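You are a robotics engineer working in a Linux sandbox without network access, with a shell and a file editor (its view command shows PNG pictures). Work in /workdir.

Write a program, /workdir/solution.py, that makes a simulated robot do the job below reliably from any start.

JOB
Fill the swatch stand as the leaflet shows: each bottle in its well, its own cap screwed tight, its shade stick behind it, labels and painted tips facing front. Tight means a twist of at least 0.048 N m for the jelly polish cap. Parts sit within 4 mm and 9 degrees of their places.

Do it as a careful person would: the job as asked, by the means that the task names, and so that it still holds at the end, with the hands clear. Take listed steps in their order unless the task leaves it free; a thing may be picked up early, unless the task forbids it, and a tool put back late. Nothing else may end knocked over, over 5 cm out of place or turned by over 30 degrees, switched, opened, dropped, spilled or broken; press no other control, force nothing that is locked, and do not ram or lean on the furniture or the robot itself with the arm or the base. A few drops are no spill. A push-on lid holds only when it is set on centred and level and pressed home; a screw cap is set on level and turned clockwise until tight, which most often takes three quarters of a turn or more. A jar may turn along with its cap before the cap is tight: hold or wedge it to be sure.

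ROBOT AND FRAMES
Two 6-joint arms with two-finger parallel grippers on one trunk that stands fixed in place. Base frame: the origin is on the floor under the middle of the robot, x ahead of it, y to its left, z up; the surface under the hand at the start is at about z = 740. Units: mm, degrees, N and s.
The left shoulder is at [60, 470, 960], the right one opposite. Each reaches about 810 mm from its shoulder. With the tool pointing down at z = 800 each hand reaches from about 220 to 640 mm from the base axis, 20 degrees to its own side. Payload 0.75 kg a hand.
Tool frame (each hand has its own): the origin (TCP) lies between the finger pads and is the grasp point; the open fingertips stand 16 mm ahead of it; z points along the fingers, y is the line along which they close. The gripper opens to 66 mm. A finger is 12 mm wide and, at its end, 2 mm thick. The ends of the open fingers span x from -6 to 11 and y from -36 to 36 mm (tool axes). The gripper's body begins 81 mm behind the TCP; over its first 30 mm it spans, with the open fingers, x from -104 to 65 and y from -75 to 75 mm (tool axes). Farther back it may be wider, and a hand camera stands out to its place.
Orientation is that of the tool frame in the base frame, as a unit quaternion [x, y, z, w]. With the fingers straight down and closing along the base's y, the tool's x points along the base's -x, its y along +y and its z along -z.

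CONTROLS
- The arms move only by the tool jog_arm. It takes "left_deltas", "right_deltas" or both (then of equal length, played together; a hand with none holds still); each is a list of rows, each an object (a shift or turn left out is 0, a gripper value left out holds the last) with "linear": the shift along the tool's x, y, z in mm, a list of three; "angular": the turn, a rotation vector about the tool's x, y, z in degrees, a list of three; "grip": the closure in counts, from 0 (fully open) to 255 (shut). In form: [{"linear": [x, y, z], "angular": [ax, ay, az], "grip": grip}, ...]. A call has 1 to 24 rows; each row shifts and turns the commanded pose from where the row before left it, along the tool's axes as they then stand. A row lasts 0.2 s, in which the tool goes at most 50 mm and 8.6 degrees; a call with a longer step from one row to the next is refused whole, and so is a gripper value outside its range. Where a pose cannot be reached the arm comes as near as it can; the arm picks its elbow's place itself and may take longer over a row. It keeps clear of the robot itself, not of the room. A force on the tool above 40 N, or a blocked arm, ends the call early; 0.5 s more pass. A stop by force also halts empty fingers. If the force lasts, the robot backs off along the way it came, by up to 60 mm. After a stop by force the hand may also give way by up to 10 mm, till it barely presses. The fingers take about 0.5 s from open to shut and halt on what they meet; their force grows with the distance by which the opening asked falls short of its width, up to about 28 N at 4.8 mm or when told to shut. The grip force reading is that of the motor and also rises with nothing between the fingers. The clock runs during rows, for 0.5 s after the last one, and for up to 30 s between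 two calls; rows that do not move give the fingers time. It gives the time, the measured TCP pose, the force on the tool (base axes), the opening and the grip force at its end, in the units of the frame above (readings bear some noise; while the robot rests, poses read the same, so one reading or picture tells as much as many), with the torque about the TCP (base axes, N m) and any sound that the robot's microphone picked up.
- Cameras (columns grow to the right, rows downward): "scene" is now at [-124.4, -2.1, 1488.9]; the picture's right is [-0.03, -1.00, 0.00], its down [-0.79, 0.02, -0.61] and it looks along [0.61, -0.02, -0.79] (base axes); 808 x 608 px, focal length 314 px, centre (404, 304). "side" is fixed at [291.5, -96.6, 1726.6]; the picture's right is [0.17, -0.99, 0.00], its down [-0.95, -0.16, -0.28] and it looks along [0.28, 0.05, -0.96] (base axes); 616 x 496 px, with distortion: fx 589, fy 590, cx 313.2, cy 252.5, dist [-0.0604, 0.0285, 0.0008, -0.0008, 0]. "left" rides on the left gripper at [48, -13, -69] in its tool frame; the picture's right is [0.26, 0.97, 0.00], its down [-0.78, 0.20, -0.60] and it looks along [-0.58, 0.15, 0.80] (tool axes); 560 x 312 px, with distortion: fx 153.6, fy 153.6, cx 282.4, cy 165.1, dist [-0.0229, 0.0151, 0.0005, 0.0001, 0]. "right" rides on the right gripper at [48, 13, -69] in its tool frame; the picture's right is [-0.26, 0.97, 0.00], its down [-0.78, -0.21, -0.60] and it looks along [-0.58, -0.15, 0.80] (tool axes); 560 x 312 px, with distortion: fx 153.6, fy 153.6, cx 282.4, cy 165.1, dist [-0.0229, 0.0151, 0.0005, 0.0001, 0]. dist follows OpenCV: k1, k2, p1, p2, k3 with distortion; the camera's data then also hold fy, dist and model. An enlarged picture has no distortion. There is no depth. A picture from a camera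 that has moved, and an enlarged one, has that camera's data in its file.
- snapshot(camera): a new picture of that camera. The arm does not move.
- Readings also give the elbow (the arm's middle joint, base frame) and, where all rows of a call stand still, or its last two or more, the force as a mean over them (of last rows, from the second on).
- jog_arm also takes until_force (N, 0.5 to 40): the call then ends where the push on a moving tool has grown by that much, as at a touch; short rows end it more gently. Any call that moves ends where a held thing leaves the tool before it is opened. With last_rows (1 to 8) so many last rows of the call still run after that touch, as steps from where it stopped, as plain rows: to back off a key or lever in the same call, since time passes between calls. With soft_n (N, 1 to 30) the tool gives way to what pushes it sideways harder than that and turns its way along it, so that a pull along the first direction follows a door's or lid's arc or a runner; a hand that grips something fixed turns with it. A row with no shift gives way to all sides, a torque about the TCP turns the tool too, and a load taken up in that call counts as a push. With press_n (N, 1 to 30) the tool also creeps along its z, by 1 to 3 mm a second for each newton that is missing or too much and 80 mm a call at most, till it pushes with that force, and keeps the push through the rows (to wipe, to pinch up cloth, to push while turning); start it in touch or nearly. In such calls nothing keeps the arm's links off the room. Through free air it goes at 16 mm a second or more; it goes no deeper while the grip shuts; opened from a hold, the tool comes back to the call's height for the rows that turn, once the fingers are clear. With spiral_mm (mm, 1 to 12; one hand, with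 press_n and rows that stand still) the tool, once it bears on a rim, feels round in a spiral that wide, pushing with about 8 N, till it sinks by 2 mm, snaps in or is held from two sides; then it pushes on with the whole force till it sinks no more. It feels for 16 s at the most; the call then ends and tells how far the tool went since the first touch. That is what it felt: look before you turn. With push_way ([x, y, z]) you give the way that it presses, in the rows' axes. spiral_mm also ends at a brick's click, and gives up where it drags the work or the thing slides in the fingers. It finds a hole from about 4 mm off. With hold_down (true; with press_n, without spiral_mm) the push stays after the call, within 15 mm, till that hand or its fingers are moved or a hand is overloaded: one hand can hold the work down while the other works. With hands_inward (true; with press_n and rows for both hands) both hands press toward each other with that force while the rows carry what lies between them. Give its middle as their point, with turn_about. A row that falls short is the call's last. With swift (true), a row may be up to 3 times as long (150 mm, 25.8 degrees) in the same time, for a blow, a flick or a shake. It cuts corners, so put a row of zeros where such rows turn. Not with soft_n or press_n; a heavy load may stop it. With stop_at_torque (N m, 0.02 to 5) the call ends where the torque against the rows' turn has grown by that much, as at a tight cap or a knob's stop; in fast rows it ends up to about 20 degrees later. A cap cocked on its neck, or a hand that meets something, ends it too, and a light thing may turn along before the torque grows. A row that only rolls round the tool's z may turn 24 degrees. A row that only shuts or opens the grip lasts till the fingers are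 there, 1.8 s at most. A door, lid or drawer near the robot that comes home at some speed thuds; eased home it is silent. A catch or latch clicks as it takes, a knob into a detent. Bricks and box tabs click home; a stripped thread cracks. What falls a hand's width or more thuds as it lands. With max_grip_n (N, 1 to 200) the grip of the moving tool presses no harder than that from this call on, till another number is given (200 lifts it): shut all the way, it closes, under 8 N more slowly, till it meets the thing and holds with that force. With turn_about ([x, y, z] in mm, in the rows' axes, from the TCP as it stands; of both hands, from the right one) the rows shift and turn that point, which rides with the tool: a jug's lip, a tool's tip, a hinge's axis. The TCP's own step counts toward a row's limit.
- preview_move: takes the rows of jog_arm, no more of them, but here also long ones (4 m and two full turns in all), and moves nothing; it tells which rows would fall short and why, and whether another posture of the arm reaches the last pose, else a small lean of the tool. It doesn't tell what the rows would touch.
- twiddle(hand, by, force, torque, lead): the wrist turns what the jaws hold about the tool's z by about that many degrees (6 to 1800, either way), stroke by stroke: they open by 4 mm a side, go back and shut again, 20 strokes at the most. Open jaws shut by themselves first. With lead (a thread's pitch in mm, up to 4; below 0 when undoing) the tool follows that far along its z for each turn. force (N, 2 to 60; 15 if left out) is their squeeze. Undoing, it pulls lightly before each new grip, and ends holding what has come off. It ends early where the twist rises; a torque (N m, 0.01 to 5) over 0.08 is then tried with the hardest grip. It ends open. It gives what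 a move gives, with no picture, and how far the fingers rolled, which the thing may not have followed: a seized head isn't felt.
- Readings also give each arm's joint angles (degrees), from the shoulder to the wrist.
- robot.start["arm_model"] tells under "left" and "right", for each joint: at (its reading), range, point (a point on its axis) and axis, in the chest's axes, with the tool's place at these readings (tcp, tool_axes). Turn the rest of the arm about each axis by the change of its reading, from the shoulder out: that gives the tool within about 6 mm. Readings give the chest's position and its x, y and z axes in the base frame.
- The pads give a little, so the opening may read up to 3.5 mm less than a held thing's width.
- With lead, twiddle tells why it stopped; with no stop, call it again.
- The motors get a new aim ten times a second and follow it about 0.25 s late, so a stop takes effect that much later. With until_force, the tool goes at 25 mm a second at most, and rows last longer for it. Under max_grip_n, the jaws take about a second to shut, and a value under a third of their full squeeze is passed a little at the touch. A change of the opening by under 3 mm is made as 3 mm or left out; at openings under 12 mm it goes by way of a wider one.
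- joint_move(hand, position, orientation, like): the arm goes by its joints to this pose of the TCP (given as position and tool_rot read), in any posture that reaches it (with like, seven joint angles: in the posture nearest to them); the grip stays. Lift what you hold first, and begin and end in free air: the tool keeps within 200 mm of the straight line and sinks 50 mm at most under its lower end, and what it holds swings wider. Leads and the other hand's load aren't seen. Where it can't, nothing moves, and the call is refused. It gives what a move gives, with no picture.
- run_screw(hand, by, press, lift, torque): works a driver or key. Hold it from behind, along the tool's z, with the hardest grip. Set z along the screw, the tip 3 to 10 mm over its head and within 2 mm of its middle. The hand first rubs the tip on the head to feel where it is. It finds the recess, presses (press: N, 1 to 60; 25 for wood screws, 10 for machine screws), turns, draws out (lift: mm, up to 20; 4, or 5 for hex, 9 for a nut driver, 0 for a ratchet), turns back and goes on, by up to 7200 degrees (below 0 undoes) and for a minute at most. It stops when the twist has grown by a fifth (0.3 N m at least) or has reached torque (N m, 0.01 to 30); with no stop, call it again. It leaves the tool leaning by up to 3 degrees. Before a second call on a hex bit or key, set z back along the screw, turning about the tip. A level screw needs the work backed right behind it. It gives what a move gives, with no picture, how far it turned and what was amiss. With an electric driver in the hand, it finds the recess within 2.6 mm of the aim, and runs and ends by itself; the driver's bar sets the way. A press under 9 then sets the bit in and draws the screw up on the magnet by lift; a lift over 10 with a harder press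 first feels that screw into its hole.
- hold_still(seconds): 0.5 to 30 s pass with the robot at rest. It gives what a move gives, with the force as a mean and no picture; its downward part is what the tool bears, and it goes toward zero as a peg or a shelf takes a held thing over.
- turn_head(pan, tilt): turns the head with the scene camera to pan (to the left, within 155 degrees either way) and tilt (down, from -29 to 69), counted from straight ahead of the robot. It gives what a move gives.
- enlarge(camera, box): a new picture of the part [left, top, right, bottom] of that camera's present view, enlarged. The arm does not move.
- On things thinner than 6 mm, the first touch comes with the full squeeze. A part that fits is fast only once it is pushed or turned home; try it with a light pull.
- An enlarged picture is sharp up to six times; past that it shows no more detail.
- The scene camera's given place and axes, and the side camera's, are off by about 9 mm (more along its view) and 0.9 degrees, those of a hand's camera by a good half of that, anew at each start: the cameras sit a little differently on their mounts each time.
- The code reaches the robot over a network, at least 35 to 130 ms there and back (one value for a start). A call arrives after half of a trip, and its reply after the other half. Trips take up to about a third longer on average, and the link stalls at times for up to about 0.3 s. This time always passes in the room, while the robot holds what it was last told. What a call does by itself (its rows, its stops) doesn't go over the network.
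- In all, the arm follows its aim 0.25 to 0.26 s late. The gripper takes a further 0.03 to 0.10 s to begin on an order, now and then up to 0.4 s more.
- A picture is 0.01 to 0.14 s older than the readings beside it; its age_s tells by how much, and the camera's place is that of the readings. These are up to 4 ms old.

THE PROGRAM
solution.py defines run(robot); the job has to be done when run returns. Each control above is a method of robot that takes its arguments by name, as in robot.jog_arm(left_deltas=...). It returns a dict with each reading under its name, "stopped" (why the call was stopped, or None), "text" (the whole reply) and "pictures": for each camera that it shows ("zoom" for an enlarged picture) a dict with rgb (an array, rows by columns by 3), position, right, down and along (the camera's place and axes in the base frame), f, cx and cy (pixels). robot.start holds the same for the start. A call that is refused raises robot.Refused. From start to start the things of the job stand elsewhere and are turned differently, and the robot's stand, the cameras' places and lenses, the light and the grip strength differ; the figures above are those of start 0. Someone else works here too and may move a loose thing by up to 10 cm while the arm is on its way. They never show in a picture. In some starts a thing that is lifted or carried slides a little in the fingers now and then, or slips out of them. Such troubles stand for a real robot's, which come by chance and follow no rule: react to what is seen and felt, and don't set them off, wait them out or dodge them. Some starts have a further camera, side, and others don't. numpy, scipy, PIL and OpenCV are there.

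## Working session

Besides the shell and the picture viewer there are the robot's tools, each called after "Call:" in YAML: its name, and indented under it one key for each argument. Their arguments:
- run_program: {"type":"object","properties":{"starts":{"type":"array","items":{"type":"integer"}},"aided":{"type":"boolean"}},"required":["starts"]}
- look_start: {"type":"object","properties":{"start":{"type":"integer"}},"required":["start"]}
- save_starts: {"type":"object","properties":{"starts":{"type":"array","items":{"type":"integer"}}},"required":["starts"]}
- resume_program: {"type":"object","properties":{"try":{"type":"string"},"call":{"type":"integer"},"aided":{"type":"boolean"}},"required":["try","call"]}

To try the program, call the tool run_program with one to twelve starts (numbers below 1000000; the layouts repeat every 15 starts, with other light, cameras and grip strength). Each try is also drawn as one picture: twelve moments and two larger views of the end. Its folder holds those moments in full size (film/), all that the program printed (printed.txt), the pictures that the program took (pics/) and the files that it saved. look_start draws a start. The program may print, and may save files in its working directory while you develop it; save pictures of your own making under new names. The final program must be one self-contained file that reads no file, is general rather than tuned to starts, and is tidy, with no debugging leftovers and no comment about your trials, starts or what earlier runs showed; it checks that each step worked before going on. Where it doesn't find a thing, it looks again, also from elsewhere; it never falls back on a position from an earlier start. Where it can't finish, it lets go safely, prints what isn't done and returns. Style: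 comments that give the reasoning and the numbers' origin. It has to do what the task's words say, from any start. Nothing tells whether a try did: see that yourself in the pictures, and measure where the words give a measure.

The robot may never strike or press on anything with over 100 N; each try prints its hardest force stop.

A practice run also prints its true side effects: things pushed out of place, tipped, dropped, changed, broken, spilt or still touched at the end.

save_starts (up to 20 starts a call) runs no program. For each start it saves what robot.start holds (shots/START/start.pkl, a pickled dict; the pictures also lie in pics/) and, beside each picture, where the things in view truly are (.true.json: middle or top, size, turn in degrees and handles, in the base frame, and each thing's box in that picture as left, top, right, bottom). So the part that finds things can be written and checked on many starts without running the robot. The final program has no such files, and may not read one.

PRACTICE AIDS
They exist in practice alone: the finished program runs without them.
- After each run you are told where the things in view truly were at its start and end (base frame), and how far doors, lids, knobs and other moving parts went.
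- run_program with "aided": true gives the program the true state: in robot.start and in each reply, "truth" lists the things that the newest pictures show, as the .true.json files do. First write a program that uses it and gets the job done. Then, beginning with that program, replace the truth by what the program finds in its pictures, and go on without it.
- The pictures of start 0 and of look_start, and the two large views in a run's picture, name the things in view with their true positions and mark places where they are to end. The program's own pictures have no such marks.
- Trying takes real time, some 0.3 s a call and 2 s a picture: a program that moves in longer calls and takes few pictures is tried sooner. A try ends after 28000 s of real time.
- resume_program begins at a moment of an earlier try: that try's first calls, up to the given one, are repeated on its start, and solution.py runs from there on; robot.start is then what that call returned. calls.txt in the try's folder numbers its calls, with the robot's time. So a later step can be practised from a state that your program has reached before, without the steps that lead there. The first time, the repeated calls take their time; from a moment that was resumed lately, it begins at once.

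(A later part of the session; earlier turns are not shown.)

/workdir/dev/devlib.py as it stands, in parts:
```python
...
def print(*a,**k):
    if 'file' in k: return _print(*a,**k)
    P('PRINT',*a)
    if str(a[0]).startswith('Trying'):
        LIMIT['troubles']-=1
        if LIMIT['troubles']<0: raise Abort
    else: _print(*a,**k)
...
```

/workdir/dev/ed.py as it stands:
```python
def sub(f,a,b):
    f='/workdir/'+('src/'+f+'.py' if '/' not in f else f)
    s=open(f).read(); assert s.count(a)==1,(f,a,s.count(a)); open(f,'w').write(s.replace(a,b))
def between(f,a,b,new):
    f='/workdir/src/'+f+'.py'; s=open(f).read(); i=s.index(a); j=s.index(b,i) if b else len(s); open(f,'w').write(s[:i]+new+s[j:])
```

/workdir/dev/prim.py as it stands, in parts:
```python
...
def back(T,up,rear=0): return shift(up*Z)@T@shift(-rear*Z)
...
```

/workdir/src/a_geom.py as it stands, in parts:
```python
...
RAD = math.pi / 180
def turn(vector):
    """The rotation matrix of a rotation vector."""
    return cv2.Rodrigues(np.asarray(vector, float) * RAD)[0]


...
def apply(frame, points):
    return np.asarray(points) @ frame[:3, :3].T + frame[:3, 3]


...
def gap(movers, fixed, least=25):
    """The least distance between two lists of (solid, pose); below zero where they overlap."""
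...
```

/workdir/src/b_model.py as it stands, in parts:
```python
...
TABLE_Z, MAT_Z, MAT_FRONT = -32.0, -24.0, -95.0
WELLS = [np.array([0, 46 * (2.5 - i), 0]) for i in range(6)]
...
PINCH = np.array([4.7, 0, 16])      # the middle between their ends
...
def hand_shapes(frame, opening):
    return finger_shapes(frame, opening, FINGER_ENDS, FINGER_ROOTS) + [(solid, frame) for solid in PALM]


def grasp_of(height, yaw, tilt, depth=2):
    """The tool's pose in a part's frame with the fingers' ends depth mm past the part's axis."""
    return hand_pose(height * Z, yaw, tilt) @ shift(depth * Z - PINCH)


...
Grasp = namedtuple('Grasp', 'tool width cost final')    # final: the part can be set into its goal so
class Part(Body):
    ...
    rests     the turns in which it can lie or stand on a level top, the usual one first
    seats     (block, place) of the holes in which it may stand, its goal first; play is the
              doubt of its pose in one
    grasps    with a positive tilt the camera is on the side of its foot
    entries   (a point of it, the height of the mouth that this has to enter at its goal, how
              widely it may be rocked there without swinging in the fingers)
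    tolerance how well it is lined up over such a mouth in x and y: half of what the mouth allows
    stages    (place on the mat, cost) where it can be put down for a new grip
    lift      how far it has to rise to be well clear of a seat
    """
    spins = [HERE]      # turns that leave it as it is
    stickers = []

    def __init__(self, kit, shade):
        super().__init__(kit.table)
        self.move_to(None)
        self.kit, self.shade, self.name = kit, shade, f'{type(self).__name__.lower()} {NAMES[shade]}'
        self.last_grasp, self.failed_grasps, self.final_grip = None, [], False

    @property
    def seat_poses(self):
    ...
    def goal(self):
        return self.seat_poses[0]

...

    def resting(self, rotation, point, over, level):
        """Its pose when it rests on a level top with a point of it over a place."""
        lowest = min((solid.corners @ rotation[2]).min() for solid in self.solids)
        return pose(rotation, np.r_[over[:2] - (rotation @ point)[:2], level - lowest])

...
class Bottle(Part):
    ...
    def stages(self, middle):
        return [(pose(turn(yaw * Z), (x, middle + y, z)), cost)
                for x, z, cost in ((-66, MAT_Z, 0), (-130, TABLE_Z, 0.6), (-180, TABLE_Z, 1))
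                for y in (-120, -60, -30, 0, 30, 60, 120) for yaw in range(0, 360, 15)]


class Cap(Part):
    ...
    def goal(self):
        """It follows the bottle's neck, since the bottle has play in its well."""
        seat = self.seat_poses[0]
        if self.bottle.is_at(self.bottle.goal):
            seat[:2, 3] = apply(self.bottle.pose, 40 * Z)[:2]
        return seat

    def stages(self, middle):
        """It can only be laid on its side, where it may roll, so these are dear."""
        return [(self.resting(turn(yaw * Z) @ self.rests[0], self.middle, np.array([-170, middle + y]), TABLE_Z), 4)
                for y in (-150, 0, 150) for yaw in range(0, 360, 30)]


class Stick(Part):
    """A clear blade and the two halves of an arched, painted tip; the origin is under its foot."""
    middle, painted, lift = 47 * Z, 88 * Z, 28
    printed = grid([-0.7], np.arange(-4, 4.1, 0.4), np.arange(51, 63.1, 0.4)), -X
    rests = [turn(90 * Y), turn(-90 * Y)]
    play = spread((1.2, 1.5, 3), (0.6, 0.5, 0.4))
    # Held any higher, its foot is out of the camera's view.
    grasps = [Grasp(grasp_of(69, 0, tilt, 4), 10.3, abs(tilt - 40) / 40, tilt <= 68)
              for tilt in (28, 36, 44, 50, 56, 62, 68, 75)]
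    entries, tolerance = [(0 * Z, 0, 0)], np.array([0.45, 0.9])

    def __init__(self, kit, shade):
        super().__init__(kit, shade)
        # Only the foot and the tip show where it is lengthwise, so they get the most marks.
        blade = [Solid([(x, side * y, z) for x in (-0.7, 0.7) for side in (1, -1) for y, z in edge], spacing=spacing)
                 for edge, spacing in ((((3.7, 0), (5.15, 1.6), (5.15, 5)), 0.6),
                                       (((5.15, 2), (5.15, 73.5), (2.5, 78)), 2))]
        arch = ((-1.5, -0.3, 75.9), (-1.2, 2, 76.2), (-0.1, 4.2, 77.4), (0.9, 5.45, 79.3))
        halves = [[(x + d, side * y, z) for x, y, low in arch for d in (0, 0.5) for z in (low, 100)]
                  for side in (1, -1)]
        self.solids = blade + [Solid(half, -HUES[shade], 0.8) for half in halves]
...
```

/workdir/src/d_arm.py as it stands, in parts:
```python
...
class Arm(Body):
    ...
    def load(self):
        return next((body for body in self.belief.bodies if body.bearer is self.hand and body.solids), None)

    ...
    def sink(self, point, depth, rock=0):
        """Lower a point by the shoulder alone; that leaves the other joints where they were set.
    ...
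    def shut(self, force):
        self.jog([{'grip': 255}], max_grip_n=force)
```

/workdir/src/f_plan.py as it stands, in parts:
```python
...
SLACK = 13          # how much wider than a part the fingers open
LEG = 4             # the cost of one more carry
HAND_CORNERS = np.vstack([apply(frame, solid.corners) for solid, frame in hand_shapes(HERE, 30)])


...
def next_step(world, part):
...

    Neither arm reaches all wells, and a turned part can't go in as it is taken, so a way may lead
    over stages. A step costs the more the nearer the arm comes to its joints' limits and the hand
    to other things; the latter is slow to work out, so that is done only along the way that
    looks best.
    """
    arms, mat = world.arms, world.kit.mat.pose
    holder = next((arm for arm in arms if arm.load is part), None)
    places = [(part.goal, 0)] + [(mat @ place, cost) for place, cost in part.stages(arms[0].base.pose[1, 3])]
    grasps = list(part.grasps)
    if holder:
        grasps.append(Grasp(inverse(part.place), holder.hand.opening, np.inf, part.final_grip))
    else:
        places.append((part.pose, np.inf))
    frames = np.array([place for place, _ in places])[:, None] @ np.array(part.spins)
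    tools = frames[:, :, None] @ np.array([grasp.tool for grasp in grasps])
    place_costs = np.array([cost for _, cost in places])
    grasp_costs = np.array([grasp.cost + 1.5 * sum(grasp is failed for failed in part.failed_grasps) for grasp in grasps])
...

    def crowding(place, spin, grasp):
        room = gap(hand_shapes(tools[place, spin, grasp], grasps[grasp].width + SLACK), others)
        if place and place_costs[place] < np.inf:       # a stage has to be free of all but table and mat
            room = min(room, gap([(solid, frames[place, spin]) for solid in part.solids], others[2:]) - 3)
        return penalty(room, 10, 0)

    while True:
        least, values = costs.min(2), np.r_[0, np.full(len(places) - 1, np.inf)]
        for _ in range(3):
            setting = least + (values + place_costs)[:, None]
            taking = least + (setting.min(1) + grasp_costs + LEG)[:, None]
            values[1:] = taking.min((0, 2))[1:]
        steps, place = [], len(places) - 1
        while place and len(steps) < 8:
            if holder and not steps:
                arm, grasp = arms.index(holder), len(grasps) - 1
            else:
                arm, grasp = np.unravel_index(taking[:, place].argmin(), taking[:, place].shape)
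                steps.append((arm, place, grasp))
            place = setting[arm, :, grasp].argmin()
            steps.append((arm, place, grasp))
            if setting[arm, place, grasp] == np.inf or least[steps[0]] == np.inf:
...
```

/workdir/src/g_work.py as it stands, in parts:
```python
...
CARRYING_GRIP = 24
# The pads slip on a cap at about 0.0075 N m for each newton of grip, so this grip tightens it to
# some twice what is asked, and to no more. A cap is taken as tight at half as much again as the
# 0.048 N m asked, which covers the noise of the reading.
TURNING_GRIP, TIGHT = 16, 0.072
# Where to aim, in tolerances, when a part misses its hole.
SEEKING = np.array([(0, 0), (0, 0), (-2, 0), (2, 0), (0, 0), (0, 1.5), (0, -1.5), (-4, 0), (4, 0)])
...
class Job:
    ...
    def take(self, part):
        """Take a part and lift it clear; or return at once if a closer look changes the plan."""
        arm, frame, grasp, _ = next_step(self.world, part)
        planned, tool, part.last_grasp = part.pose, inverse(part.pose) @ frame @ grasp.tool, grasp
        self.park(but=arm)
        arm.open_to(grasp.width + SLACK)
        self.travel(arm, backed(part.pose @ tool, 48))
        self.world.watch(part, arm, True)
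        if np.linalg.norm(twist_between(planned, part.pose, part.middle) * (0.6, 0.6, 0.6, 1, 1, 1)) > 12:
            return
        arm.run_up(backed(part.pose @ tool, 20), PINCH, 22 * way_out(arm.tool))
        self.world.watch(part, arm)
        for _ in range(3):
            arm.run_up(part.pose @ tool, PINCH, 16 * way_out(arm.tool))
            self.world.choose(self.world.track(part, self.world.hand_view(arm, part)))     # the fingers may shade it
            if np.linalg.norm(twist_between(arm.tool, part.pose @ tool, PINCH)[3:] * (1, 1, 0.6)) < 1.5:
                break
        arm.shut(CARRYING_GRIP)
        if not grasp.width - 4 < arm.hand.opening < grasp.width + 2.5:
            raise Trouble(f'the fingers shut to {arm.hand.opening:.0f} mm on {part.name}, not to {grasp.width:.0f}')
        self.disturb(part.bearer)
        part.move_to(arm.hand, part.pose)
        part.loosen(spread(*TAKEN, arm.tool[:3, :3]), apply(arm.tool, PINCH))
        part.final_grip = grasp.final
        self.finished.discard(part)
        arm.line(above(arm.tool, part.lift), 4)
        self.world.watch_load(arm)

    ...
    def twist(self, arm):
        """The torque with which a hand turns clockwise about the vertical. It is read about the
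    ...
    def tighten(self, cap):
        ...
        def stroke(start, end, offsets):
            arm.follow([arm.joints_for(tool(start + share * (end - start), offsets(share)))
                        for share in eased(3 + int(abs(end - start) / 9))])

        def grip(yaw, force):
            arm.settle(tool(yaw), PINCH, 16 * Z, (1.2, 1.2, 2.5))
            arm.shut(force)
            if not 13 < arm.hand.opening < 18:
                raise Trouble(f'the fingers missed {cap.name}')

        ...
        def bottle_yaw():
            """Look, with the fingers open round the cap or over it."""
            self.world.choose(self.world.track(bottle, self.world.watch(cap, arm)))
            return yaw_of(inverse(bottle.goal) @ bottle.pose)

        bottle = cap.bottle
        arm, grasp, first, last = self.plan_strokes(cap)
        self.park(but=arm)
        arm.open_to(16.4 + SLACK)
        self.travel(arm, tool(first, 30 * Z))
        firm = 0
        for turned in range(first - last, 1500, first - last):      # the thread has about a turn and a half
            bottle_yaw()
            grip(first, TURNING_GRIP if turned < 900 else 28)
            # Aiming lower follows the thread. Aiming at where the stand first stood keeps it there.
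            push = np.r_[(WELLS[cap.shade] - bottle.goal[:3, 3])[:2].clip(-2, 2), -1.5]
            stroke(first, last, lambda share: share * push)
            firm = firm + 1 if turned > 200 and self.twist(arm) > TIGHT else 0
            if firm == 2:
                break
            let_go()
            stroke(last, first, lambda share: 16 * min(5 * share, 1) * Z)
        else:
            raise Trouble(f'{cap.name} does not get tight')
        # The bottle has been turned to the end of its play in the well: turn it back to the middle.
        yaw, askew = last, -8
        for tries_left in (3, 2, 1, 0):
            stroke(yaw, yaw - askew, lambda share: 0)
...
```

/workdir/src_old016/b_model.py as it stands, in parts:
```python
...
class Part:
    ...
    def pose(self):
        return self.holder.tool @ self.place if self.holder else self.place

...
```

```bash
cd /workdir; ls dev; cat dev/mk.sh; cat dev/devlib.py; cat dev/sum.sh; cat dev/x9.py; cat dev/t2.py
```

```text
b1.py
cal0.py
cal1.pkl
cal1.py
cal1.txt
cal2.pkl
cal2.py
cal2.txt
cal3.pkl
cal3.py
cal4.py
cal5.pkl
cal5.py
cmp.py
ctl0.py
devlib.py
dims.py
dims2.py
e1.py
e10.py
e11.py
e12.py
e2.py
e3.py
e4.py
e5.py
e6.py
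e7.py
e8.py
e9.py
ed.py
f1.txt
f2.txt
fake.py
fing.py
h1.py
h2.py
kin.py
l1.py
l2.py
l3.py
l4.py
l5.py
l6.py
lag.py
lag2.py
lib.py
made.pkl
made100.pkl
made101.pkl
made102.pkl
made103.pkl
made104.pkl
made105.pkl
made106.pkl
made109.pkl
made110.pkl
made111.pkl
made112.pkl
made113.pkl
mk.sh
mkviews.py
mon.py
p1.py
p2.py
p3.py
p4.py
prim.py
q1.py
q2.py
r1.py
r2.py
r3.py
s0.py
s1.py
s2.py
s3.py
s3b.py
s4.py
s5.py
s6.py
s7.py
sum.sh
t1.py
t2.py
views.pkl
vis0.py
viz.py
x1.py
x2.py
x3.py
x4.py
x5.py
x6.py
x7.py
x8.py
x9.py
#!/bin/bash
# mk.sh [resume checkpoint]  -> dev build
cd /workdir; (echo "import os; os.environ['OMP_NUM_THREADS']=os.environ['OPENBLAS_NUM_THREADS']='1'"; cat src/[a-y]_*.py dev/devlib.py; echo "RESUME='$1'"; echo "cv2.setNumThreads(1)"; [ -n "$2" ] && cat dev/$2) > solution.py; python -c "compile(open('/workdir/solution.py').read(),'s','exec')"


# ---------------- development aids ----------------
import pickle,time,traceback,functools,os
np.set_printoptions(precision=1,suppress=True,linewidth=200)
LOG=open('out.txt','w'); NPIC=[0]; T0=time.time(); R=[None]; FITS=[]; JOB=[None]
LIMIT=dict(troubles=8,real=7500)
NUDGES=[]
class Abort(BaseException): pass
def P(*a):
    if NUDGES: print('   nudge',*NUDGES,file=LOG); NUDGES.clear()
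    print(*[('%.2f'%x if isinstance(x,(float,np.floating)) else x) for x in a],file=LOG,flush=True)
_print=print
def print(*a,**k):
    if 'file' in k: return _print(*a,**k)
    P('PRINT',*a)
    if str(a[0]).startswith('Trying'):
        LIMIT['troubles']-=1
        if LIMIT['troubles']<0: raise Abort
    else: _print(*a,**k)
def draw(im,view,pts,col):
    for u in view.project(pts)[0]:
        if np.all(abs(u)<5000): cv2.circle(im,tuple(np.round(u*16).astype(int)),8,col,-1,cv2.LINE_AA,4)
def lean(T): return np.r_[T[:3,3],T[:2,2]/RAD,yaw_of(T)] if T[2,2]>.9 else np.r_[T[:3,3],T[:3,2]*100,T[2,0]*100]
def save(w,view,tag,parts=(),kit=True):
    im=(255*(view.image.clip(0,255)/255)**.7).astype(np.uint8)
    if kit:
        sc=w.screens(view)
        for b in w.kit.loose: draw(im,view,b.marks(view,sc)[::2,0],(255,255,0))
    for p in parts:
        if p.bearer: draw(im,view,p.marks(view,w.screens(view,p))[:,0],(255,0,0) if p.shade==5 else (0,255,0))
    if view.camera is not w.eye: im=np.ascontiguousarray(im[::-1,::-1])
    cv2.putText(im,f'{NPIC[0]} {tag}',(4,16),0,.5,(255,0,0),2)
    cv2.imwrite(f'v{NPIC[0]:03d}.jpg',im[...,::-1],[cv2.IMWRITE_JPEG_QUALITY,93])
    pickle.dump(dict(picture=view.picture,camera=view.camera.name,tag=tag,state=getattr(view,'before',None) or state(w),truth=R[0].truth),open(f'v{NPIC[0]:03d}.pkl','wb'))
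    NPIC[0]+=1; return NPIC[0]-1
class Proxy:
    def __init__(s,robot,calls=0): s._r=robot; s.calls=calls; s.start=robot.start; s.Refused=robot.Refused; s.truth=None; s.clock=0; s.pics=0
    def __getattr__(s,k):
        def f(**kw):
            if time.time()-T0>LIMIT['real'] or os.path.exists('/workdir/STOP'): raise Abort
            r=getattr(s._r,k)(**kw); s.calls+=1; s.pics+=k in('enlarge','snapshot')
            if r.get('truth') and k in('enlarge','snapshot'): s.truth=r['truth']
            if 'left_position' in r: s.last=r
            s.clock=r.get('clock',s.clock)
            snd=[l for l in r.get('text','').split('\n') if 'sound' in l or 'heard' in l or 'short' in l]
            if r.get('stopped') or snd: P('   !!',s.calls,k,r.get('stopped'),snd,r.get('left_joint angles'),r.get('right_joint angles'))
            return r
        return f
def things(t):
    if isinstance(t,dict): t=t.get('things',None) or [x for v in t.values() if isinstance(v,(list,dict)) for x in things(v)]
    return t or []
def true_thing(p):
    c=[t for t in things(R[0].truth) if p.name.split()[0] in t['name']]
    if not c or not p.bearer: return None,None
    m=apply(p.pose,{'b':20,'c':4.3,'s':50}[p.name[0]]*Z)+ORIGIN
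    t=min(c,key=lambda t:np.linalg.norm(np.array(t['centre'])-m)); return t,np.array(t['centre'])-m
def truth_of(w,p):
    t,e=true_thing(p)
    return 'TRUE-est %s y%s t%s'%(e,t.get('yaw'),t.get('tilt')) if t else ''
try: K=int(os.getcwd().split('start')[-1].split('_')[0])
except Exception: K=0
ORIGIN=np.array([583.5 if K%15 in(3,12,13,14) else 533.5,-98 if K%15==11 else -48,772])
def state(w):
    B=w.belief.bodies; idx=lambda b:None if b is None else -1 if b is w.belief else B.index(b)
    return dict(calls=R[0].calls,doubt=w.belief.doubt.copy(),bodies=[(idx(b.bearer),b.place) for b in B],
        extra=[{k:v for k,v in b.__dict__.items() if k in('joints','ways','surplus','aim','reading','opening','grey','final_grip','torque','mode')} for b in B],
        clutter=[c.corners for c in w.clutter],tight=[B.index(c) for c in JOB[0].finished] if JOB[0] else [])
def put_state(w,d):
    B=w.belief.bodies; w.clutter=[Solid(c,spacing=6) for c in d['clutter']]
    for b,x in zip(B,d['extra']): b.__dict__.update(x)
    w.belief.restore((d['doubt'],[(None if i is None else w.belief if i<0 else B[i],p) for i,p in d['bodies']]))
    if JOB[0]: JOB[0].finished={B[i] for i in d['tight']}
def wrap(cls,name):
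    def deco(f):
        g=getattr(cls,name); setattr(cls,name,lambda *a,**k:f(g,*a,**k))
    return deco
@wrap(Job,'__init__')
def _(g,j,*a): g(j,*a); JOB[0]=j
@wrap(World,'fit')
def _(g,w,*a):
    r=g(w,*a); FITS.append('%.2f'%r); return r
@wrap(World,'locate')
def _(g,w,v):
    v.before=state(w); return g(w,v)
def shares(w,v): return ''.join('%d'%min(9,v.shares[b]*10) if b in v.shares else '.' for b in w.kit.loose)
@wrap(World,'hand_view')
def _(g,w,arm,*a):
    T=arm.tool; v=g(w,arm,*a); w.lastviews=getattr(w,'lastviews',[])+[v]; v.twist=twist_between(T,arm.tool); FITS.clear()
    if a and not getattr(w,'inwatch',0): P('  glance',save(w,v,'glance',a),shares(w,v),'%.1f'%np.linalg.norm(v.twist[3:]))
    if not a: P('  cal',save(w,v,'cal'),shares(w,v),v.twist,'bias',arm.place,'base',lean(inverse(arm.base.pose)),'stand',lean(w.kit.stand.pose)[[0,1,5]])
    return v
def seen(g,w,p,tag,*a):
    T=p.pose; w.lastviews=[]; w.inwatch=1
    try: return g(w,*a)
    finally:
        w.inwatch=0
        P('  %s'%tag,*[save(w,v,tag+' '+p.name,[p]) for v in w.lastviews],'#%d'%R[0].calls,*['%s %.1f'%(shares(w,v),np.linalg.norm(v.twist[3:])) for v in w.lastviews],'/'.join(FITS),*(('d',twist_between(T,p.pose),'at',lean(p.pose),truth_of(w,p)) if p.bearer else ()))
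@wrap(World,'watch')
def _(g,w,p,*a): return seen(g,w,p,'see',p,*a)
@wrap(World,'watch_load')
def _(g,w,arm,*a): return seen(g,w,arm.load,'held',arm,*a)
@wrap(World,'find')
def _(g,w,parts,views):
    m=g(w,parts,views)
    if views[0].camera is not w.eye: return m
    P('FIND','#%d'%R[0].calls,[save(w,v,'scene',w.parts) for v in views if not hasattr(v,'saved') and not setattr(v,'saved',1)],' '.join('%s%s:%s'%(p.name[0],p.shade+1,'-' if not p.bearer else '%.0f'%(10*m[p]-.5)+('' if any(p.is_at(s) for s in p.seat_poses) else str(lean(p.pose).round().astype(int)))) for p in parts),'blocks',*[lean(b.pose)[[0,1,5]] for b in w.kit.loose]); return m
@wrap(World,'calibrate_camera')
def _(g,w,arm):
    T=arm.camera.place; r=g(w,arm); P('mount',arm.name,r,twist_between(T,arm.camera.place)); return r
_next=next_step
def next_step(w,p,*a):
    t=time.process_time(); r=_next(w,p,*a); arm,T,g,fin=r; tool=T@g[0]
    P(' plan',arm.name,'tilt %.0f'%(math.acos(-tool[2,2])/RAD),'res %.0f elbow %.0f'%(arm.reserve(tool),arm.joints_for(tool)[2]),lean(T).round(),'final' if fin else '','cpu %.1f'%(time.process_time()-t)); return r
def checkpoint(j):
    pickle.dump(dict(state(j.world),pics={c:{**x,'rgb':x['rgb'][:,:,:1]*0} for c,x in R[0].start['pictures'].items()},start={k:v for k,v in R[0].start.items() if k.startswith(('left','right'))}),open(f'ck{R[0].calls}.pkl','wb'))
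def step(name):
    @wrap(Job,name)
    def _(g,j,*a,**k):
        checkpoint(j)
        P(name.upper(),*[x.name for x in a if isinstance(x,Part)],k or '','#%d clock %.0f real %.0f cpu %.0f'%(R[0].calls,R[0].clock,time.time()-T0,time.process_time()),'stand',lean(j.kit.stand.pose)[[0,1,5]]); return g(j,*a,**k)
for n in('take','put','tighten','recover','look_round','hunt','set_down'): step(n)
@wrap(Job,'lower')
def _(g,j,arm,T,stride=3.):
    g(j,arm,T,stride); P('  lower',twist_between(T,arm.load.pose),'at',arm.load.pose[:3,3])
@wrap(Job,'enter')
def _(g,j,arm,spin,point,mouth,rock):
    j.entry=point,mouth; n=R[0].calls
    try: return g(j,arm,spin,point,mouth,rock)
    finally: P('  ENTERED' ,R[0].calls-n); j.entry=None
RUNS=[]
@wrap(Arm,'run_up')
def _(g,arm,tool,point,away):
    s0=arm.surplus; g(arm,tool,point,away); NUDGES.append('(%.1f %.1f %.0f)'%tuple(twist_between(tool,arm.tool,point)[3:]))
    RUNS.append((arm.side,arm.joints,arm.joints-arm.joints_for(tool),s0,arm.ways)); pickle.dump(RUNS,open('runs.pkl','wb'))
@wrap(Arm,'sink')
def _(g,arm,pt,depth,rock=0):
    g(arm,pt,depth,rock); p=arm.load
    if getattr(JOB[0],'entry',None):
        point,mouth=JOB[0].entry; o=apply(p.pose,point)-np.r_[apply(p.goal,point)[:2],mouth]
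        NUDGES.append('%s(%.1f %.1f %.1f)'%('w' if rock else 'v' if depth>0 else '^',*o))
@wrap(Job,'twist')
def _(g,j,arm):
    r=g(j,arm); P('  twist %.3f'%r,'#%d'%R[0].calls,arm.hand.opening,R[0].last[arm.name+'_grip_force'],apply(arm.tool,PINCH)); return r
@wrap(Job,'plan_strokes')
def _(g,j,cap):
    r=g(j,cap); P(' strokes',r[0].name,'tilt %.0f'%(math.acos(-r[1][2,2])/RAD),r[2],r[3]); return r
@wrap(Arm,'shut')
def _(g,arm,f):
    g(arm,f)
    if f!=TURNING_GRIP: P('  shut',arm.hand.opening,R[0].last[arm.name+'_grip_force'])
_run=run
def run(robot):
    R[0]=Proxy(robot)
    if RESUME:
        d=pickle.load(open('/workdir/runs/'+RESUME,'rb')); robot.start['pictures']=d['pics']; R[0].calls=d['calls']
        @wrap(Job,'begin')
        def _(g,j): put_state(j.world,d)
    try: _run(R[0])
    except Abort: P('ABORT'); _print('ABORT')
    except Exception: P(traceback.format_exc()); _print('CRASH')
    P('END #%d clock %.0f real %.0f cpu %.0f pics %d'%(R[0].calls,R[0].clock,time.time()-T0,time.process_time(),R[0].pics))
#!/bin/bash
# sum.sh RUN : short summary of each start of a run
cd /workdir/runs; for d in $1*; do echo; echo "== $d"; grep -E "^(TAKE|PUT|TIGHTEN|PRINT|END|SET|HUNT|ABORT|Traceback|  ENTERED|   !!)" $d/out.txt | awk '{ if ($1=="TAKE"||$1=="PUT"||$1=="TIGHTEN") { if (!q) printf " %s%s%s%s", substr($1,1,2), substr($2,1,1), substr($3,2,1), (FULL?$5:"") } else if ($1=="ENTERED") printf "(%s)",$2; else if ($1=="!!") { if (n++<3) print "\n" substr($0,1,130) } else print "\n" substr($0,1,130) }' FULL=$2; done
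def quick(j):
    j.begin(); P_=j.world.parts
    for s in ((0,2) if K%2 else (4,0)):
        for part in P_[s::6]: j.finish(part)
Job.work=quick
Job.tighten=lambda j,cap: j.finished.add(cap)
import re,sys,glob
for d in sorted(glob.glob('/workdir/runs/%s*'%sys.argv[1])):
    print('\n',d[-10:],end=''); on=False
    for l in open(d+'/out.txt'):
        if l.startswith(' strokes'): on=True; print('\n',l.strip()[8:],':',end=' ')
        elif l.startswith(('TAKE','LOOK')): on=False
        elif on and l.startswith('  see'): print(re.search(r' at \[(.*?)\]',l).group(1).split()[2],end=' ')
        elif on and l.startswith('  twist'): print('<%d>'%(1000*float(l.split()[1])),end=' ')
```

```bash
cd /workdir; python dev/t2.py 036; dev/sum.sh 036; ls runs | tail -20; ls runs/036_start1006 | head -5; cat runs/036_start1006/printed.txt | head -60
```

```text
 _start1005
 left tilt 36 20 -100 : 21.5 19.7 <85> 20. <25> 19.6 <74> 19.2 <117> 18.8 
 right tilt 44 80 10 : 21.7 21.1 20.7 <-26> 20.2 <-4> 19.8 <11> 19.4 <41> 19.2 <-28> 18.6 <135> 18.4 <138> 18.5 
 right tilt 36 90 0 : 22. 20.9 20.4 <45> 20. <37> 19.4 <46> 18.9 <94> 18.4 <104> 18.3 
 right tilt 36 100 -20 : 21.5 20.6 <29> 19.9 <6> 19.2 <48> 18.6 <138> 18.2 <132> 19.1 
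 right tilt 28 100 -20 : 21.8 20.3 <6> 19.7 <24> 19.1 <-2> 18.6 <76> 18.3 <101> 19.1 
 right tilt 20 90 -30 : 21.5 20.5 <11> 19.8 <27> 19.3 <24> 18.8 <90> 18.6 <71> 18.5 <114> 18.5 <172> 18.9 
 _start1006
 left tilt 36 20 -100 : 21.9 19.2 <149> 19. <122> 18.9 
 right tilt 44 80 10 : 21.7 21. 20.5 <-3> 20.1 <64> 19.7 <56> 19.4 <-13> 19.1 <35> 18.6 <64> 18.2 <122> 18.3 <133> 18.6 
 right tilt 36 80 10 : 21.9 20.9 20.6 <21> 20.4 <14> 19.9 <15> 19.6 <11> 19.1 <34> 18.6 <61> 18.4 <103> 18.4 <97> 18.3 
 right tilt 36 90 -10 : 21.5 20.7 20.2 <30> 19.6 <59> 19.1 <-23> 18.4 <94> 18.1 <126> 19. 
 right tilt 28 90 -20 : 21.8 20.7 <6> 20. <32> 19.5 <60> 18.9 <70> 18.5 <161> 18.5 <111> 18.8 
 right tilt 20 90 -30 : 21.8 20.2 <56> 19.7 <57> 19.1 <18> 18.6 <106> 18.4 <96> 18.8 
 _start1007
 left tilt 36 10 -90 : 21.7 19.4 19.7 <-10> 20.1 <-26> 19.5 <12> 19.1 <135> 18.6 <121> 18. 
 right tilt 44 90 0 : 21.7 20.6 20.2 <3> 19.7 <-44> 19.1 <27> 18.6 <92> 18.1 <149> 18.1 
 right tilt 36 90 0 : 21.8 20.9 20.2 <14> 19.7 <-9> 19.4 <-17> 18.8 <47> 18.3 <147> 18.3 <121> 18.9 
 right tilt 36 100 -20 : 21.6 20.5 <21> 19.8 <39> 19.1 <24> 18.3 <183> 18.1 <133> 18.9 
 right tilt 28 100 -20 : 21.9 20.2 <-20> 19.7 <-30> 19.2 <-28> 18.5 <98> 18.3 <102> 18.9 
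 right tilt 20 90 -30 : 21.6 20.5 <-16> 19.7 <-20> 19.3 <-8> 18.7 <123> 18.5 <154> 18.8 
 _start1008
 left tilt 36 0 -70 : 19.8 21.2 20.7 <38> 20.4 <21> 20.2 <17> 19.6 <52> 19.2 <54> 18.8 <51> 18.7 <95> 18.8 <87> 18.1 
 right tilt 44 70 20 : 21.9 21.3 21. 20.8 20.5 <7> 20.3 <-9> 19.9 <-22> 19.6 <-24> 19.3 <6> 19.1 <4> 18.8 <64> 18.5 <147> 18.5 <132> 18.7 
 right tilt 44 80 0 : 21.9 20.9 20.4 <0> 20. <1> 19.6 <-3> 19. <-76> 18.6 <86> 18.2 <170> 18.6 
 right tilt 36 80 0 : 21.9 21. 20.7 <-9> 20.2 <-17> 19.7 <3> 19.3 <14> 18.8 <89> 18.5 <124> 18.9 
 right tilt 36 90 -20 : 22.1 20.8 <-50> 19.9 <-5> 19.4 <17> 18.8 <24> 18.1 <125> 18.2 <116> 18.3 
 right tilt 28 90 -30 : 21.3 20.1 <-40> 19.5 <0> 18.9 <34> 18.2 <171> 17.9 <130> 18.7 
== 036_start1005
 TAb1 PUb1(8) TAb2 PUb2(8) TAb3 PUb3 TAb3 PUb3(9) TAb4 TAb4 PUb4 TAb4 PUb4(8) TAb5 PUb5 TAb5 PUb5(11) TAb6 PUb6 TAb6 PUb6(9) TAc1 PUc1(10)(9) TIc1 TAc2 PUc2(15)(8) TIc2 TAc3 PUc3(9)(8) TIc3 TAc4 PUc4(10)(7) TIc4 TAc5 PUc5(9)(8) TIc5 TAc6 PUc6(9)(8) TIc6 TAs1 PUs1 TAs1 PUs1(9) TAs2 PUs2(8) TAs3 PUs3(7) TAs4 PUs4 TAs4 PUs4(9) TAs5 PUs5 TAs5 PUs5(19) TAs6 PUs6(10)
PRINT The stand is filled and the caps are tight.

END #1243 clock 2382 real 4015 cpu 200 pics 378

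== 036_start1006
 TAb1 PUb1(9) TAb2 PUb2(9) TAb3 PUb3 TAb3 PUb3(17) TAb4 PUb4 TAb4 PUb4(9) TAb5 PUb5 TAb5 PUb5(9) TAb6 PUb6 TAb6 PUb6(9) TAc1 PUc1(11)(9) TIc1 TAc2 PUc2(8)(8) TIc2 TAc3 PUc3(7)(10) TIc3 TAc4 PUc4(7)(9) TIc4 TAc5 PUc5(9)(8) TIc5 TAc6 PUc6(8)(8) TIc6 TAs1 PUs1 TAs1 PUs1(18) TAs2 PUs2(10) TAs3 PUs3(8) TAs4
PRINT Trying again, since the fingers shut to 0 mm on stick 04 Blush, not to 10.
 TAs4 PUs4 TAs4 PUs4(10) TAs5 PUs5 TAs5 PUs5(10) TAs6 PUs6(9)
PRINT The stand is filled and the caps are tight.

END #1256 clock 2434 real 4115 cpu 204 pics 389

== 036_start1007
 TAb1 PUb1(9) TAb2 PUb2(9) TAb3 PUb3 TAb3 PUb3(8) TAb4 PUb4 TAb4 PUb4(8) TAb5 PUb5 TAb5 PUb5(7) TAb6 PUb6 TAb6 PUb6(9) TAc1 PUc1(9)(8) TIc1 TAc2 PUc2(10)(8) TIc2 TAc3 PUc3(9)(7) TIc3 TAc4 PUc4(9)(9) TIc4 TAc5 PUc5(10)(8) TIc5 TAc6 PUc6(8)(8) TIc6 TAs1 PUs1 TAs1 PUs1(10) TAs2 PUs2(7) TAs3 PUs3(10) TAs4 PUs4 TAs4 PUs4(10) TAs5 PUs5 TAs5 PUs5(8) TAs6 PUs6(11)
PRINT The stand is filled and the caps are tight.

END #1205 clock 2390 real 4053 cpu 213 pics 374

== 036_start1008
 TAb1 PUb1(8) TAb2 PUb2(8) TAb3 PUb3 TAb3 PUb3(7) TAb4 PUb4 TAb4 PUb4(8) TAb5 PUb5 TAb5 PUb5(8) TAb6 PUb6 TAb6 PUb6(15) TAc1 PUc1(8)(9) TIc1 TAc2 PUc2(9)(8) TIc2 TAc3 PUc3(8)(10) TIc3 TAc4 PUc4(10)(10) TIc4 TAc5 PUc5(8)(7) TIc5 TAc6 PUc6(7)(7) TIc6 TAs1 PUs1 TAs1 PUs1(10) TAs2 PUs2(8) TAs3 PUs3(9) TAs4 PUs4 TAs4 PUs4(10) TAs5 PUs5 TAs5 PUs5(9) TAs6 PUs6(7)
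PRINT The stand is filled and the caps are tight.

END #1277 clock 2469 real 4203 cpu 200 pics 388
030_start146
031_start145
031_start146
032_start143
032_start145
032_start146
032_start147
033_start147
034_start143
034_start145
034_start147
034_start148
035_start143
035_start147
035_start148
035_start149
036_start1005
036_start1006
036_start1007
036_start1008
calls.txt
ck1016.pkl
ck1025.pkl
ck1044.pkl
ck1059.pkl
The stand is filled and the caps are tight.
```

```bash
cd /workdir; ls runs/036_start1006 | grep -v -E "^(v[0-9]|ck)"; ls shots | head -30; python - <<'E'
import json,glob
f=sorted(glob.glob('/workdir/shots/0/**/*scene*.true.json',recursive=True))
print(f)
d=json.load(open(f[0]))
for t in (d if isinstance(d,list) else d.get('things',d)): print(t)
E
```

```text
calls.txt
film
film.png
out.txt
pics
printed.txt
runs.pkl
solution.py
0
1
10
11
12
13
14
2
3
4
5
6
7
8
9
['/workdir/shots/0/pics/000_scene.true.json']
{'name': 'jelly polish bottle', 'centre': [523.0, 187.0, 768.0], 'size': [22.0, 16.0, 40.0], 'yaw': -90.0, 'tilt': 0, 'foot_top_z': [748.0, 788.0], 'box': [326, 273, 335, 285]}
{'name': 'shade stick', 'centre': [616.0, -243.0, 800.0], 'size': [11.0, 3.0, 100.0], 'yaw': -90.0, 'tilt': 2, 'foot_top_z': [750.0, 850.0]}
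{'name': 'jelly polish bottle', 'centre': [473.0, 142.0, 768.0], 'size': [22.0, 16.0, 40.0], 'yaw': -90.0, 'tilt': 0, 'foot_top_z': [748.0, 788.0], 'box': [340, 286, 349, 298]}
{'name': 'shade stick', 'centre': [616.0, 190.0, 800.0], 'size': [11.0, 3.0, 100.0], 'yaw': -90.0, 'tilt': 2, 'foot_top_z': [750.0, 850.0]}
{'name': 'jelly polish bottle', 'centre': [523.0, 232.0, 768.0], 'size': [22.0, 16.0, 40.0], 'yaw': -90.0, 'tilt': 0, 'foot_top_z': [748.0, 788.0], 'box': [311, 274, 321, 285]}
{'name': 'shade stick', 'centre': [616.0, -329.0, 800.0], 'size': [11.0, 3.0, 100.0], 'yaw': -90.0, 'tilt': 2, 'foot_top_z': [750.0, 850.0]}
{'name': 'jelly polish bottle', 'centre': [487.0, 225.0, 768.0], 'size': [22.0, 16.0, 40.0], 'yaw': -157.0, 'tilt': 0, 'foot_top_z': [748.0, 788.0], 'box': [312, 283, 321, 295]}
{'name': 'shade stick', 'centre': [616.0, 233.0, 800.0], 'size': [11.0, 3.0, 100.0], 'yaw': -90.0, 'tilt': 2, 'foot_top_z': [750.0, 850.0]}
{'name': 'jelly polish bottle', 'centre': [523.0, 142.0, 768.0], 'size': [22.0, 16.0, 40.0], 'yaw': -90.0, 'tilt': 0, 'foot_top_z': [748.0, 788.0], 'box': [342, 275, 350, 285]}
{'name': 'shade stick', 'centre': [616.0, 147.0, 800.0], 'size': [11.0, 3.0, 100.0], 'yaw': -90.0, 'tilt': 2, 'foot_top_z': [750.0, 850.0]}
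{'name': 'jelly polish bottle', 'centre': [473.0, 187.0, 768.0], 'size': [22.0, 16.0, 40.0], 'yaw': -90.0, 'tilt': 0, 'foot_top_z': [748.0, 788.0], 'box': [324, 286, 334, 298]}
{'name': 'shade stick', 'centre': [616.0, -286.0, 800.0], 'size': [11.0, 3.0, 100.0], 'yaw': -90.0, 'tilt': 2, 'foot_top_z': [750.0, 850.0], 'box': [478, 243, 485, 256]}
{'name': 'jelly polish cap', 'centre': [473.0, -328.0, 782.0], 'size': [17.0, 17.0, 59.0], 'yaw': -90.0, 'tilt': 0, 'foot_top_z': [753.0, 812.0], 'box': [500, 277, 509, 289]}
{'name': 'jelly polish cap', 'centre': [523.0, -283.0, 782.0], 'size': [17.0, 17.0, 59.0], 'yaw': -90.0, 'tilt': 0, 'foot_top_z': [753.0, 812.0]}
{'name': 'jelly polish cap', 'centre': [473.0, -238.0, 782.0], 'size': [17.0, 17.0, 59.0], 'yaw': -90.0, 'tilt': 0, 'foot_top_z': [753.0, 812.0], 'box': [470, 278, 478, 289]}
{'name': 'jelly polish cap', 'centre': [523.0, -328.0, 782.0], 'size': [17.0, 17.0, 59.0], 'yaw': -90.0, 'tilt': 0, 'foot_top_z': [753.0, 812.0], 'box': [497, 265, 505, 276]}
```

```bash
cd /workdir; cp -r src src_old036; cd dev; cat ed.py; cat > /tmp/e.py <<'E'
from ed import *
sub('g_work',"""# some twice what is asked, and to no more. A cap is taken as tight at half as much again as the
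# 0.048 N m asked, which covers the noise of the reading.
TURNING_GRIP, TIGHT = 16, 0.072
""","""# some twice what is asked, and to no more. The torque's reading is about as noisy as the 0.048 N m
# asked, so it has to show half as much again, and counts only once the whole thread is turned.
TURNING_GRIP, TIGHT, THREAD = 16, 0.072, 600
""")
between('g_work',"        firm = 0\n        for turned in","            if firm == 2:","""        firm = 0
        for _ in range(2 * THREAD // (first - last) + 2):
            bottle_yaw()
            grip(first, TURNING_GRIP if cap.turned < THREAD + 400 else 28)
            # Aiming lower follows the thread. Aiming at where the stand first stood keeps it there.
            push = np.r_[(WELLS[cap.shade] - bottle.goal[:3, 3])[:2].clip(-2, 2), -1.5]
            stroke(first, last, lambda share: share * push)
            cap.turned += first - last
            firm = firm + 1 if cap.turned >= THREAD and self.twist(arm) > TIGHT else 0
""")
sub('g_work',"        part.final_grip = grasp.final\n","        part.final_grip, part.turned = grasp.final, 0\n")
sub('b_model',"        self.last_grasp, self.failed_grasps, self.final_grip = None, [], False\n","        self.last_grasp, self.failed_grasps, self.final_grip = None, [], False\n        self.turned = 0     # how far it has been screwed since it was last taken\n")
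sub('b_model',"grasp_of(69, 0, tilt, 4)","grasp_of(69, 0, tilt, 5)")
E
PYTHONPATH=. python /tmp/e.py; diff ../src_old036/g_work.py ../src/g_work.py
```

```text
def sub(f,a,b):
    f='/workdir/'+('src/'+f+'.py' if '/' not in f else f)
    s=open(f).read(); assert s.count(a)==1,(f,a,s.count(a)); open(f,'w').write(s.replace(a,b))
def between(f,a,b,new):
    f='/workdir/src/'+f+'.py'; s=open(f).read(); i=s.index(a); j=s.index(b,i) if b else len(s); open(f,'w').write(s[:i]+new+s[j:])
8,10c8,10
< # some twice what is asked, and to no more. A cap is taken as tight at half as much again as the
< # 0.048 N m asked, which covers the noise of the reading.
< TURNING_GRIP, TIGHT = 16, 0.072
---
> # some twice what is asked, and to no more. The torque's reading is about as noisy as the 0.048 N m
> # asked, so it has to show half as much again, and counts only once the whole thread is turned.
> TURNING_GRIP, TIGHT, THREAD = 16, 0.072, 600
122c122
<         part.final_grip = grasp.final
---
>         part.final_grip, part.turned = grasp.final, 0
284c284
<         for turned in range(first - last, 1500, first - last):      # the thread has about a turn and a half
---
>         for _ in range(2 * THREAD // (first - last) + 2):
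286c286
<             grip(first, TURNING_GRIP if turned < 900 else 28)
---
>             grip(first, TURNING_GRIP if cap.turned < THREAD + 400 else 28)
290c290,291
<             firm = firm + 1 if turned > 200 and self.twist(arm) > TIGHT else 0
---
>             cap.turned += first - last
>             firm = firm + 1 if cap.turned >= THREAD and self.twist(arm) > TIGHT else 0
```

```bash
cd /workdir/dev; cat > /tmp/e.py <<'E'
from ed import *
sub('b_model',"""              for tilt in (28, 36, 44, 50, 56, 62, 68, 75)]
""","""              for tilt in (28, 36, 44, 50, 56, 62, 68, 75)]
    # Lying flat, it is pinched with the fingers' corners on the ground, 1.4 mm under its axis.
    grasps += [Grasp(grasp_of(69, yaw, tilt, (1.4 - 5 * math.cos(tilt * RAD)) / math.sin(tilt * RAD)), 10.3, 8, False)
               for yaw, tilt in ((0, 50), (0, 70), (0, 90), (180, 50))]
""")
sub('b_model',"""    lift      how far it has to rise to be well clear of a seat
""","""    topples   places on the mat from which, let go, it falls onto its better side
    lift      how far it has to rise to be well clear of a seat
""")
sub('b_model',"""    def resting(self, rotation, point, over, level):""","""    def topples(self, middle):
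        return []

    def resting(self, rotation, point, over, level):""")
open('/workdir/src/b_model.py','a').write('''
    def topples(self, middle):
        """Face down, it can't be taken so as to go in. It is then stood on the table, leaning back."""
        return [pose(turn(yaw * Z) @ turn(20 * Y), (x, middle + y, TABLE_Z + 0.5))
                for x in (-130, -180) for y in (-100, 0, 100) for yaw in range(120, 241, 30)]
''')
sub('f_plan',"""    places = [(part.goal, 0)] + [(mat @ place, cost) for place, cost in part.stages(arms[0].base.pose[1, 3])]
""","""    middle = arms[0].base.pose[1, 3]
    places = [(part.goal, 0)] + [(mat @ place, LAST_RESORT) for place in part.topples(middle)]
    ends = len(places)
    places += [(mat @ place, cost) for place, cost in part.stages(middle)]
""")
sub('f_plan',"np.r_[0, np.full(len(places) - 1, np.inf)]","np.where(np.arange(len(places)) < ends, 0, np.inf)")
sub('f_plan',"values[1:] = taking.min((0, 2))[1:]","values[ends:] = taking.min((0, 2))[ends:]")
sub('f_plan',"while place and len(steps) < 8:","while place >= ends and len(steps) < 8:")
sub('f_plan',"LEG = 4             # the cost of one more carry\n","LEG = 4             # the cost of one more carry\nLAST_RESORT = 100   # the cost of letting a part topple\n")
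sub('g_work',"""        arm.shut(CARRYING_GRIP)
""","""        if gap(hand_shapes(part.pose @ tool, arm.hand.opening), part.bearer.shapes) < 0.5:
            arm.sink(apply(arm.tool, PINCH), 4)     # to be sure that the fingers touch the ground
        arm.shut(CARRYING_GRIP)
""")
E
PYTHONPATH=. python /tmp/e.py; cat p1.py; cat lib.py
```

```text
from lib import *
def made(k):
    w=World(Rb0); put_state(w,pickle.load(open('made%d.pkl'%k,'rb')))
    for a in w.arms: a.base.move_to(w.belief,shift(-origin(k)))
    return w
KS=[100,101,102,103,104,105,106,109,110,111,112,113]
if __name__=='__main__':
  for k in KS if len(sys.argv)<2 else map(int,sys.argv[1:]):
    w=made(k); out=[]; t0=time.time()
    for p in w.parts:
        s=p.name[0]+p.name.split()[1][1]+':'
        try:
          for leg in range(4):
            arm,T,g,fin=next_step(w,p); tool=T@g[0]
            p.move_to(arm.hand,arm.tool@inverse(g[0])); p.final_grip=g[3]; arm.hand.opening=g[1]
            _,Q,g2,fin=next_step(w,p); p.lay(p.goal if fin else Q); tool2=Q@g2[0]
            tilt=lambda t:math.acos(-t[2,2])/RAD
            s+=' %s%.0f(%.0f,%.0f)'%(arm.name[0].upper(),tilt(tool),arm.joints_for(tool)[2],arm.joints_for(tool2)[2])
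            if fin: break
            s+='@%.0f,%.0f'%(*Q[:2,3],)
        except Trouble as e: s+=" FAIL"+("h" if not p.at_rest else ""); p.lay(p.goal)
        out.append(s)
    print(k,k%15,'%.0fs'%(time.time()-t0),' | '.join(out))
import glob,pickle,sys,time,os
for _f in sorted(glob.glob('/workdir/src/[a-y]_*.py')): exec(compile(open(_f).read(),_f,'exec'))
from viz import *
np.set_printoptions(precision=2,suppress=True,linewidth=200)
def draw(im,view,marks,col=(0,255,0),sc=1):
    for u in view.project(marks[:,0] if marks.ndim==3 else marks)[0]:
        if np.all(abs(u)<5000): cv2.circle(im,tuple(np.round(((u+.5)*sc-.5)*16).astype(int)),10,col,-1,cv2.LINE_AA,4)
    return im
def rgb(v,g=.7): return gamma(v.image,g)
def lean(T): return np.r_[T[:3,3],T[:2,2]/RAD,yaw_of(T)] if T[2,2]>.9 else np.r_[T[:3,3],T[:3,2]*100,T[2,0]*100]
def origin(k): return np.array([583.5 if k%15 in(3,12,13,14) else 533.5,-98 if k%15==11 else -48,772])
class Rb0:
    start=pickle.load(open('/workdir/shots/0/start.pkl','rb'))
def put_state(w,d):
    B=w.belief.bodies; w.clutter=[Solid(c,spacing=6) for c in d['clutter']]
    for b,x in zip(B,d['extra']): b.__dict__.update(x)
    w.belief.restore((d['doubt'],[(None if i is None else w.belief if i<0 else B[i],p) for i,p in d['bodies']]))
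def rundir(r): return sorted(glob.glob('/workdir/runs/'+r+'*'))[-1]
def load(r,n,w=None):
    d=pickle.load(open('%s/v%03d.pkl'%(rundir(r),n),'rb')); w=w or World(Rb0); put_state(w,d['state'])
    v=View(d['picture'],{'scene':w.eye,'left':w.arms[0].camera,'right':w.arms[1].camera}[d['camera']]); v.d=d; return w,v
def loadck(r,n):
    w=World(Rb0); put_state(w,pickle.load(open('%s/ck%d.pkl'%(rundir(r),n),'rb'))); return w
```

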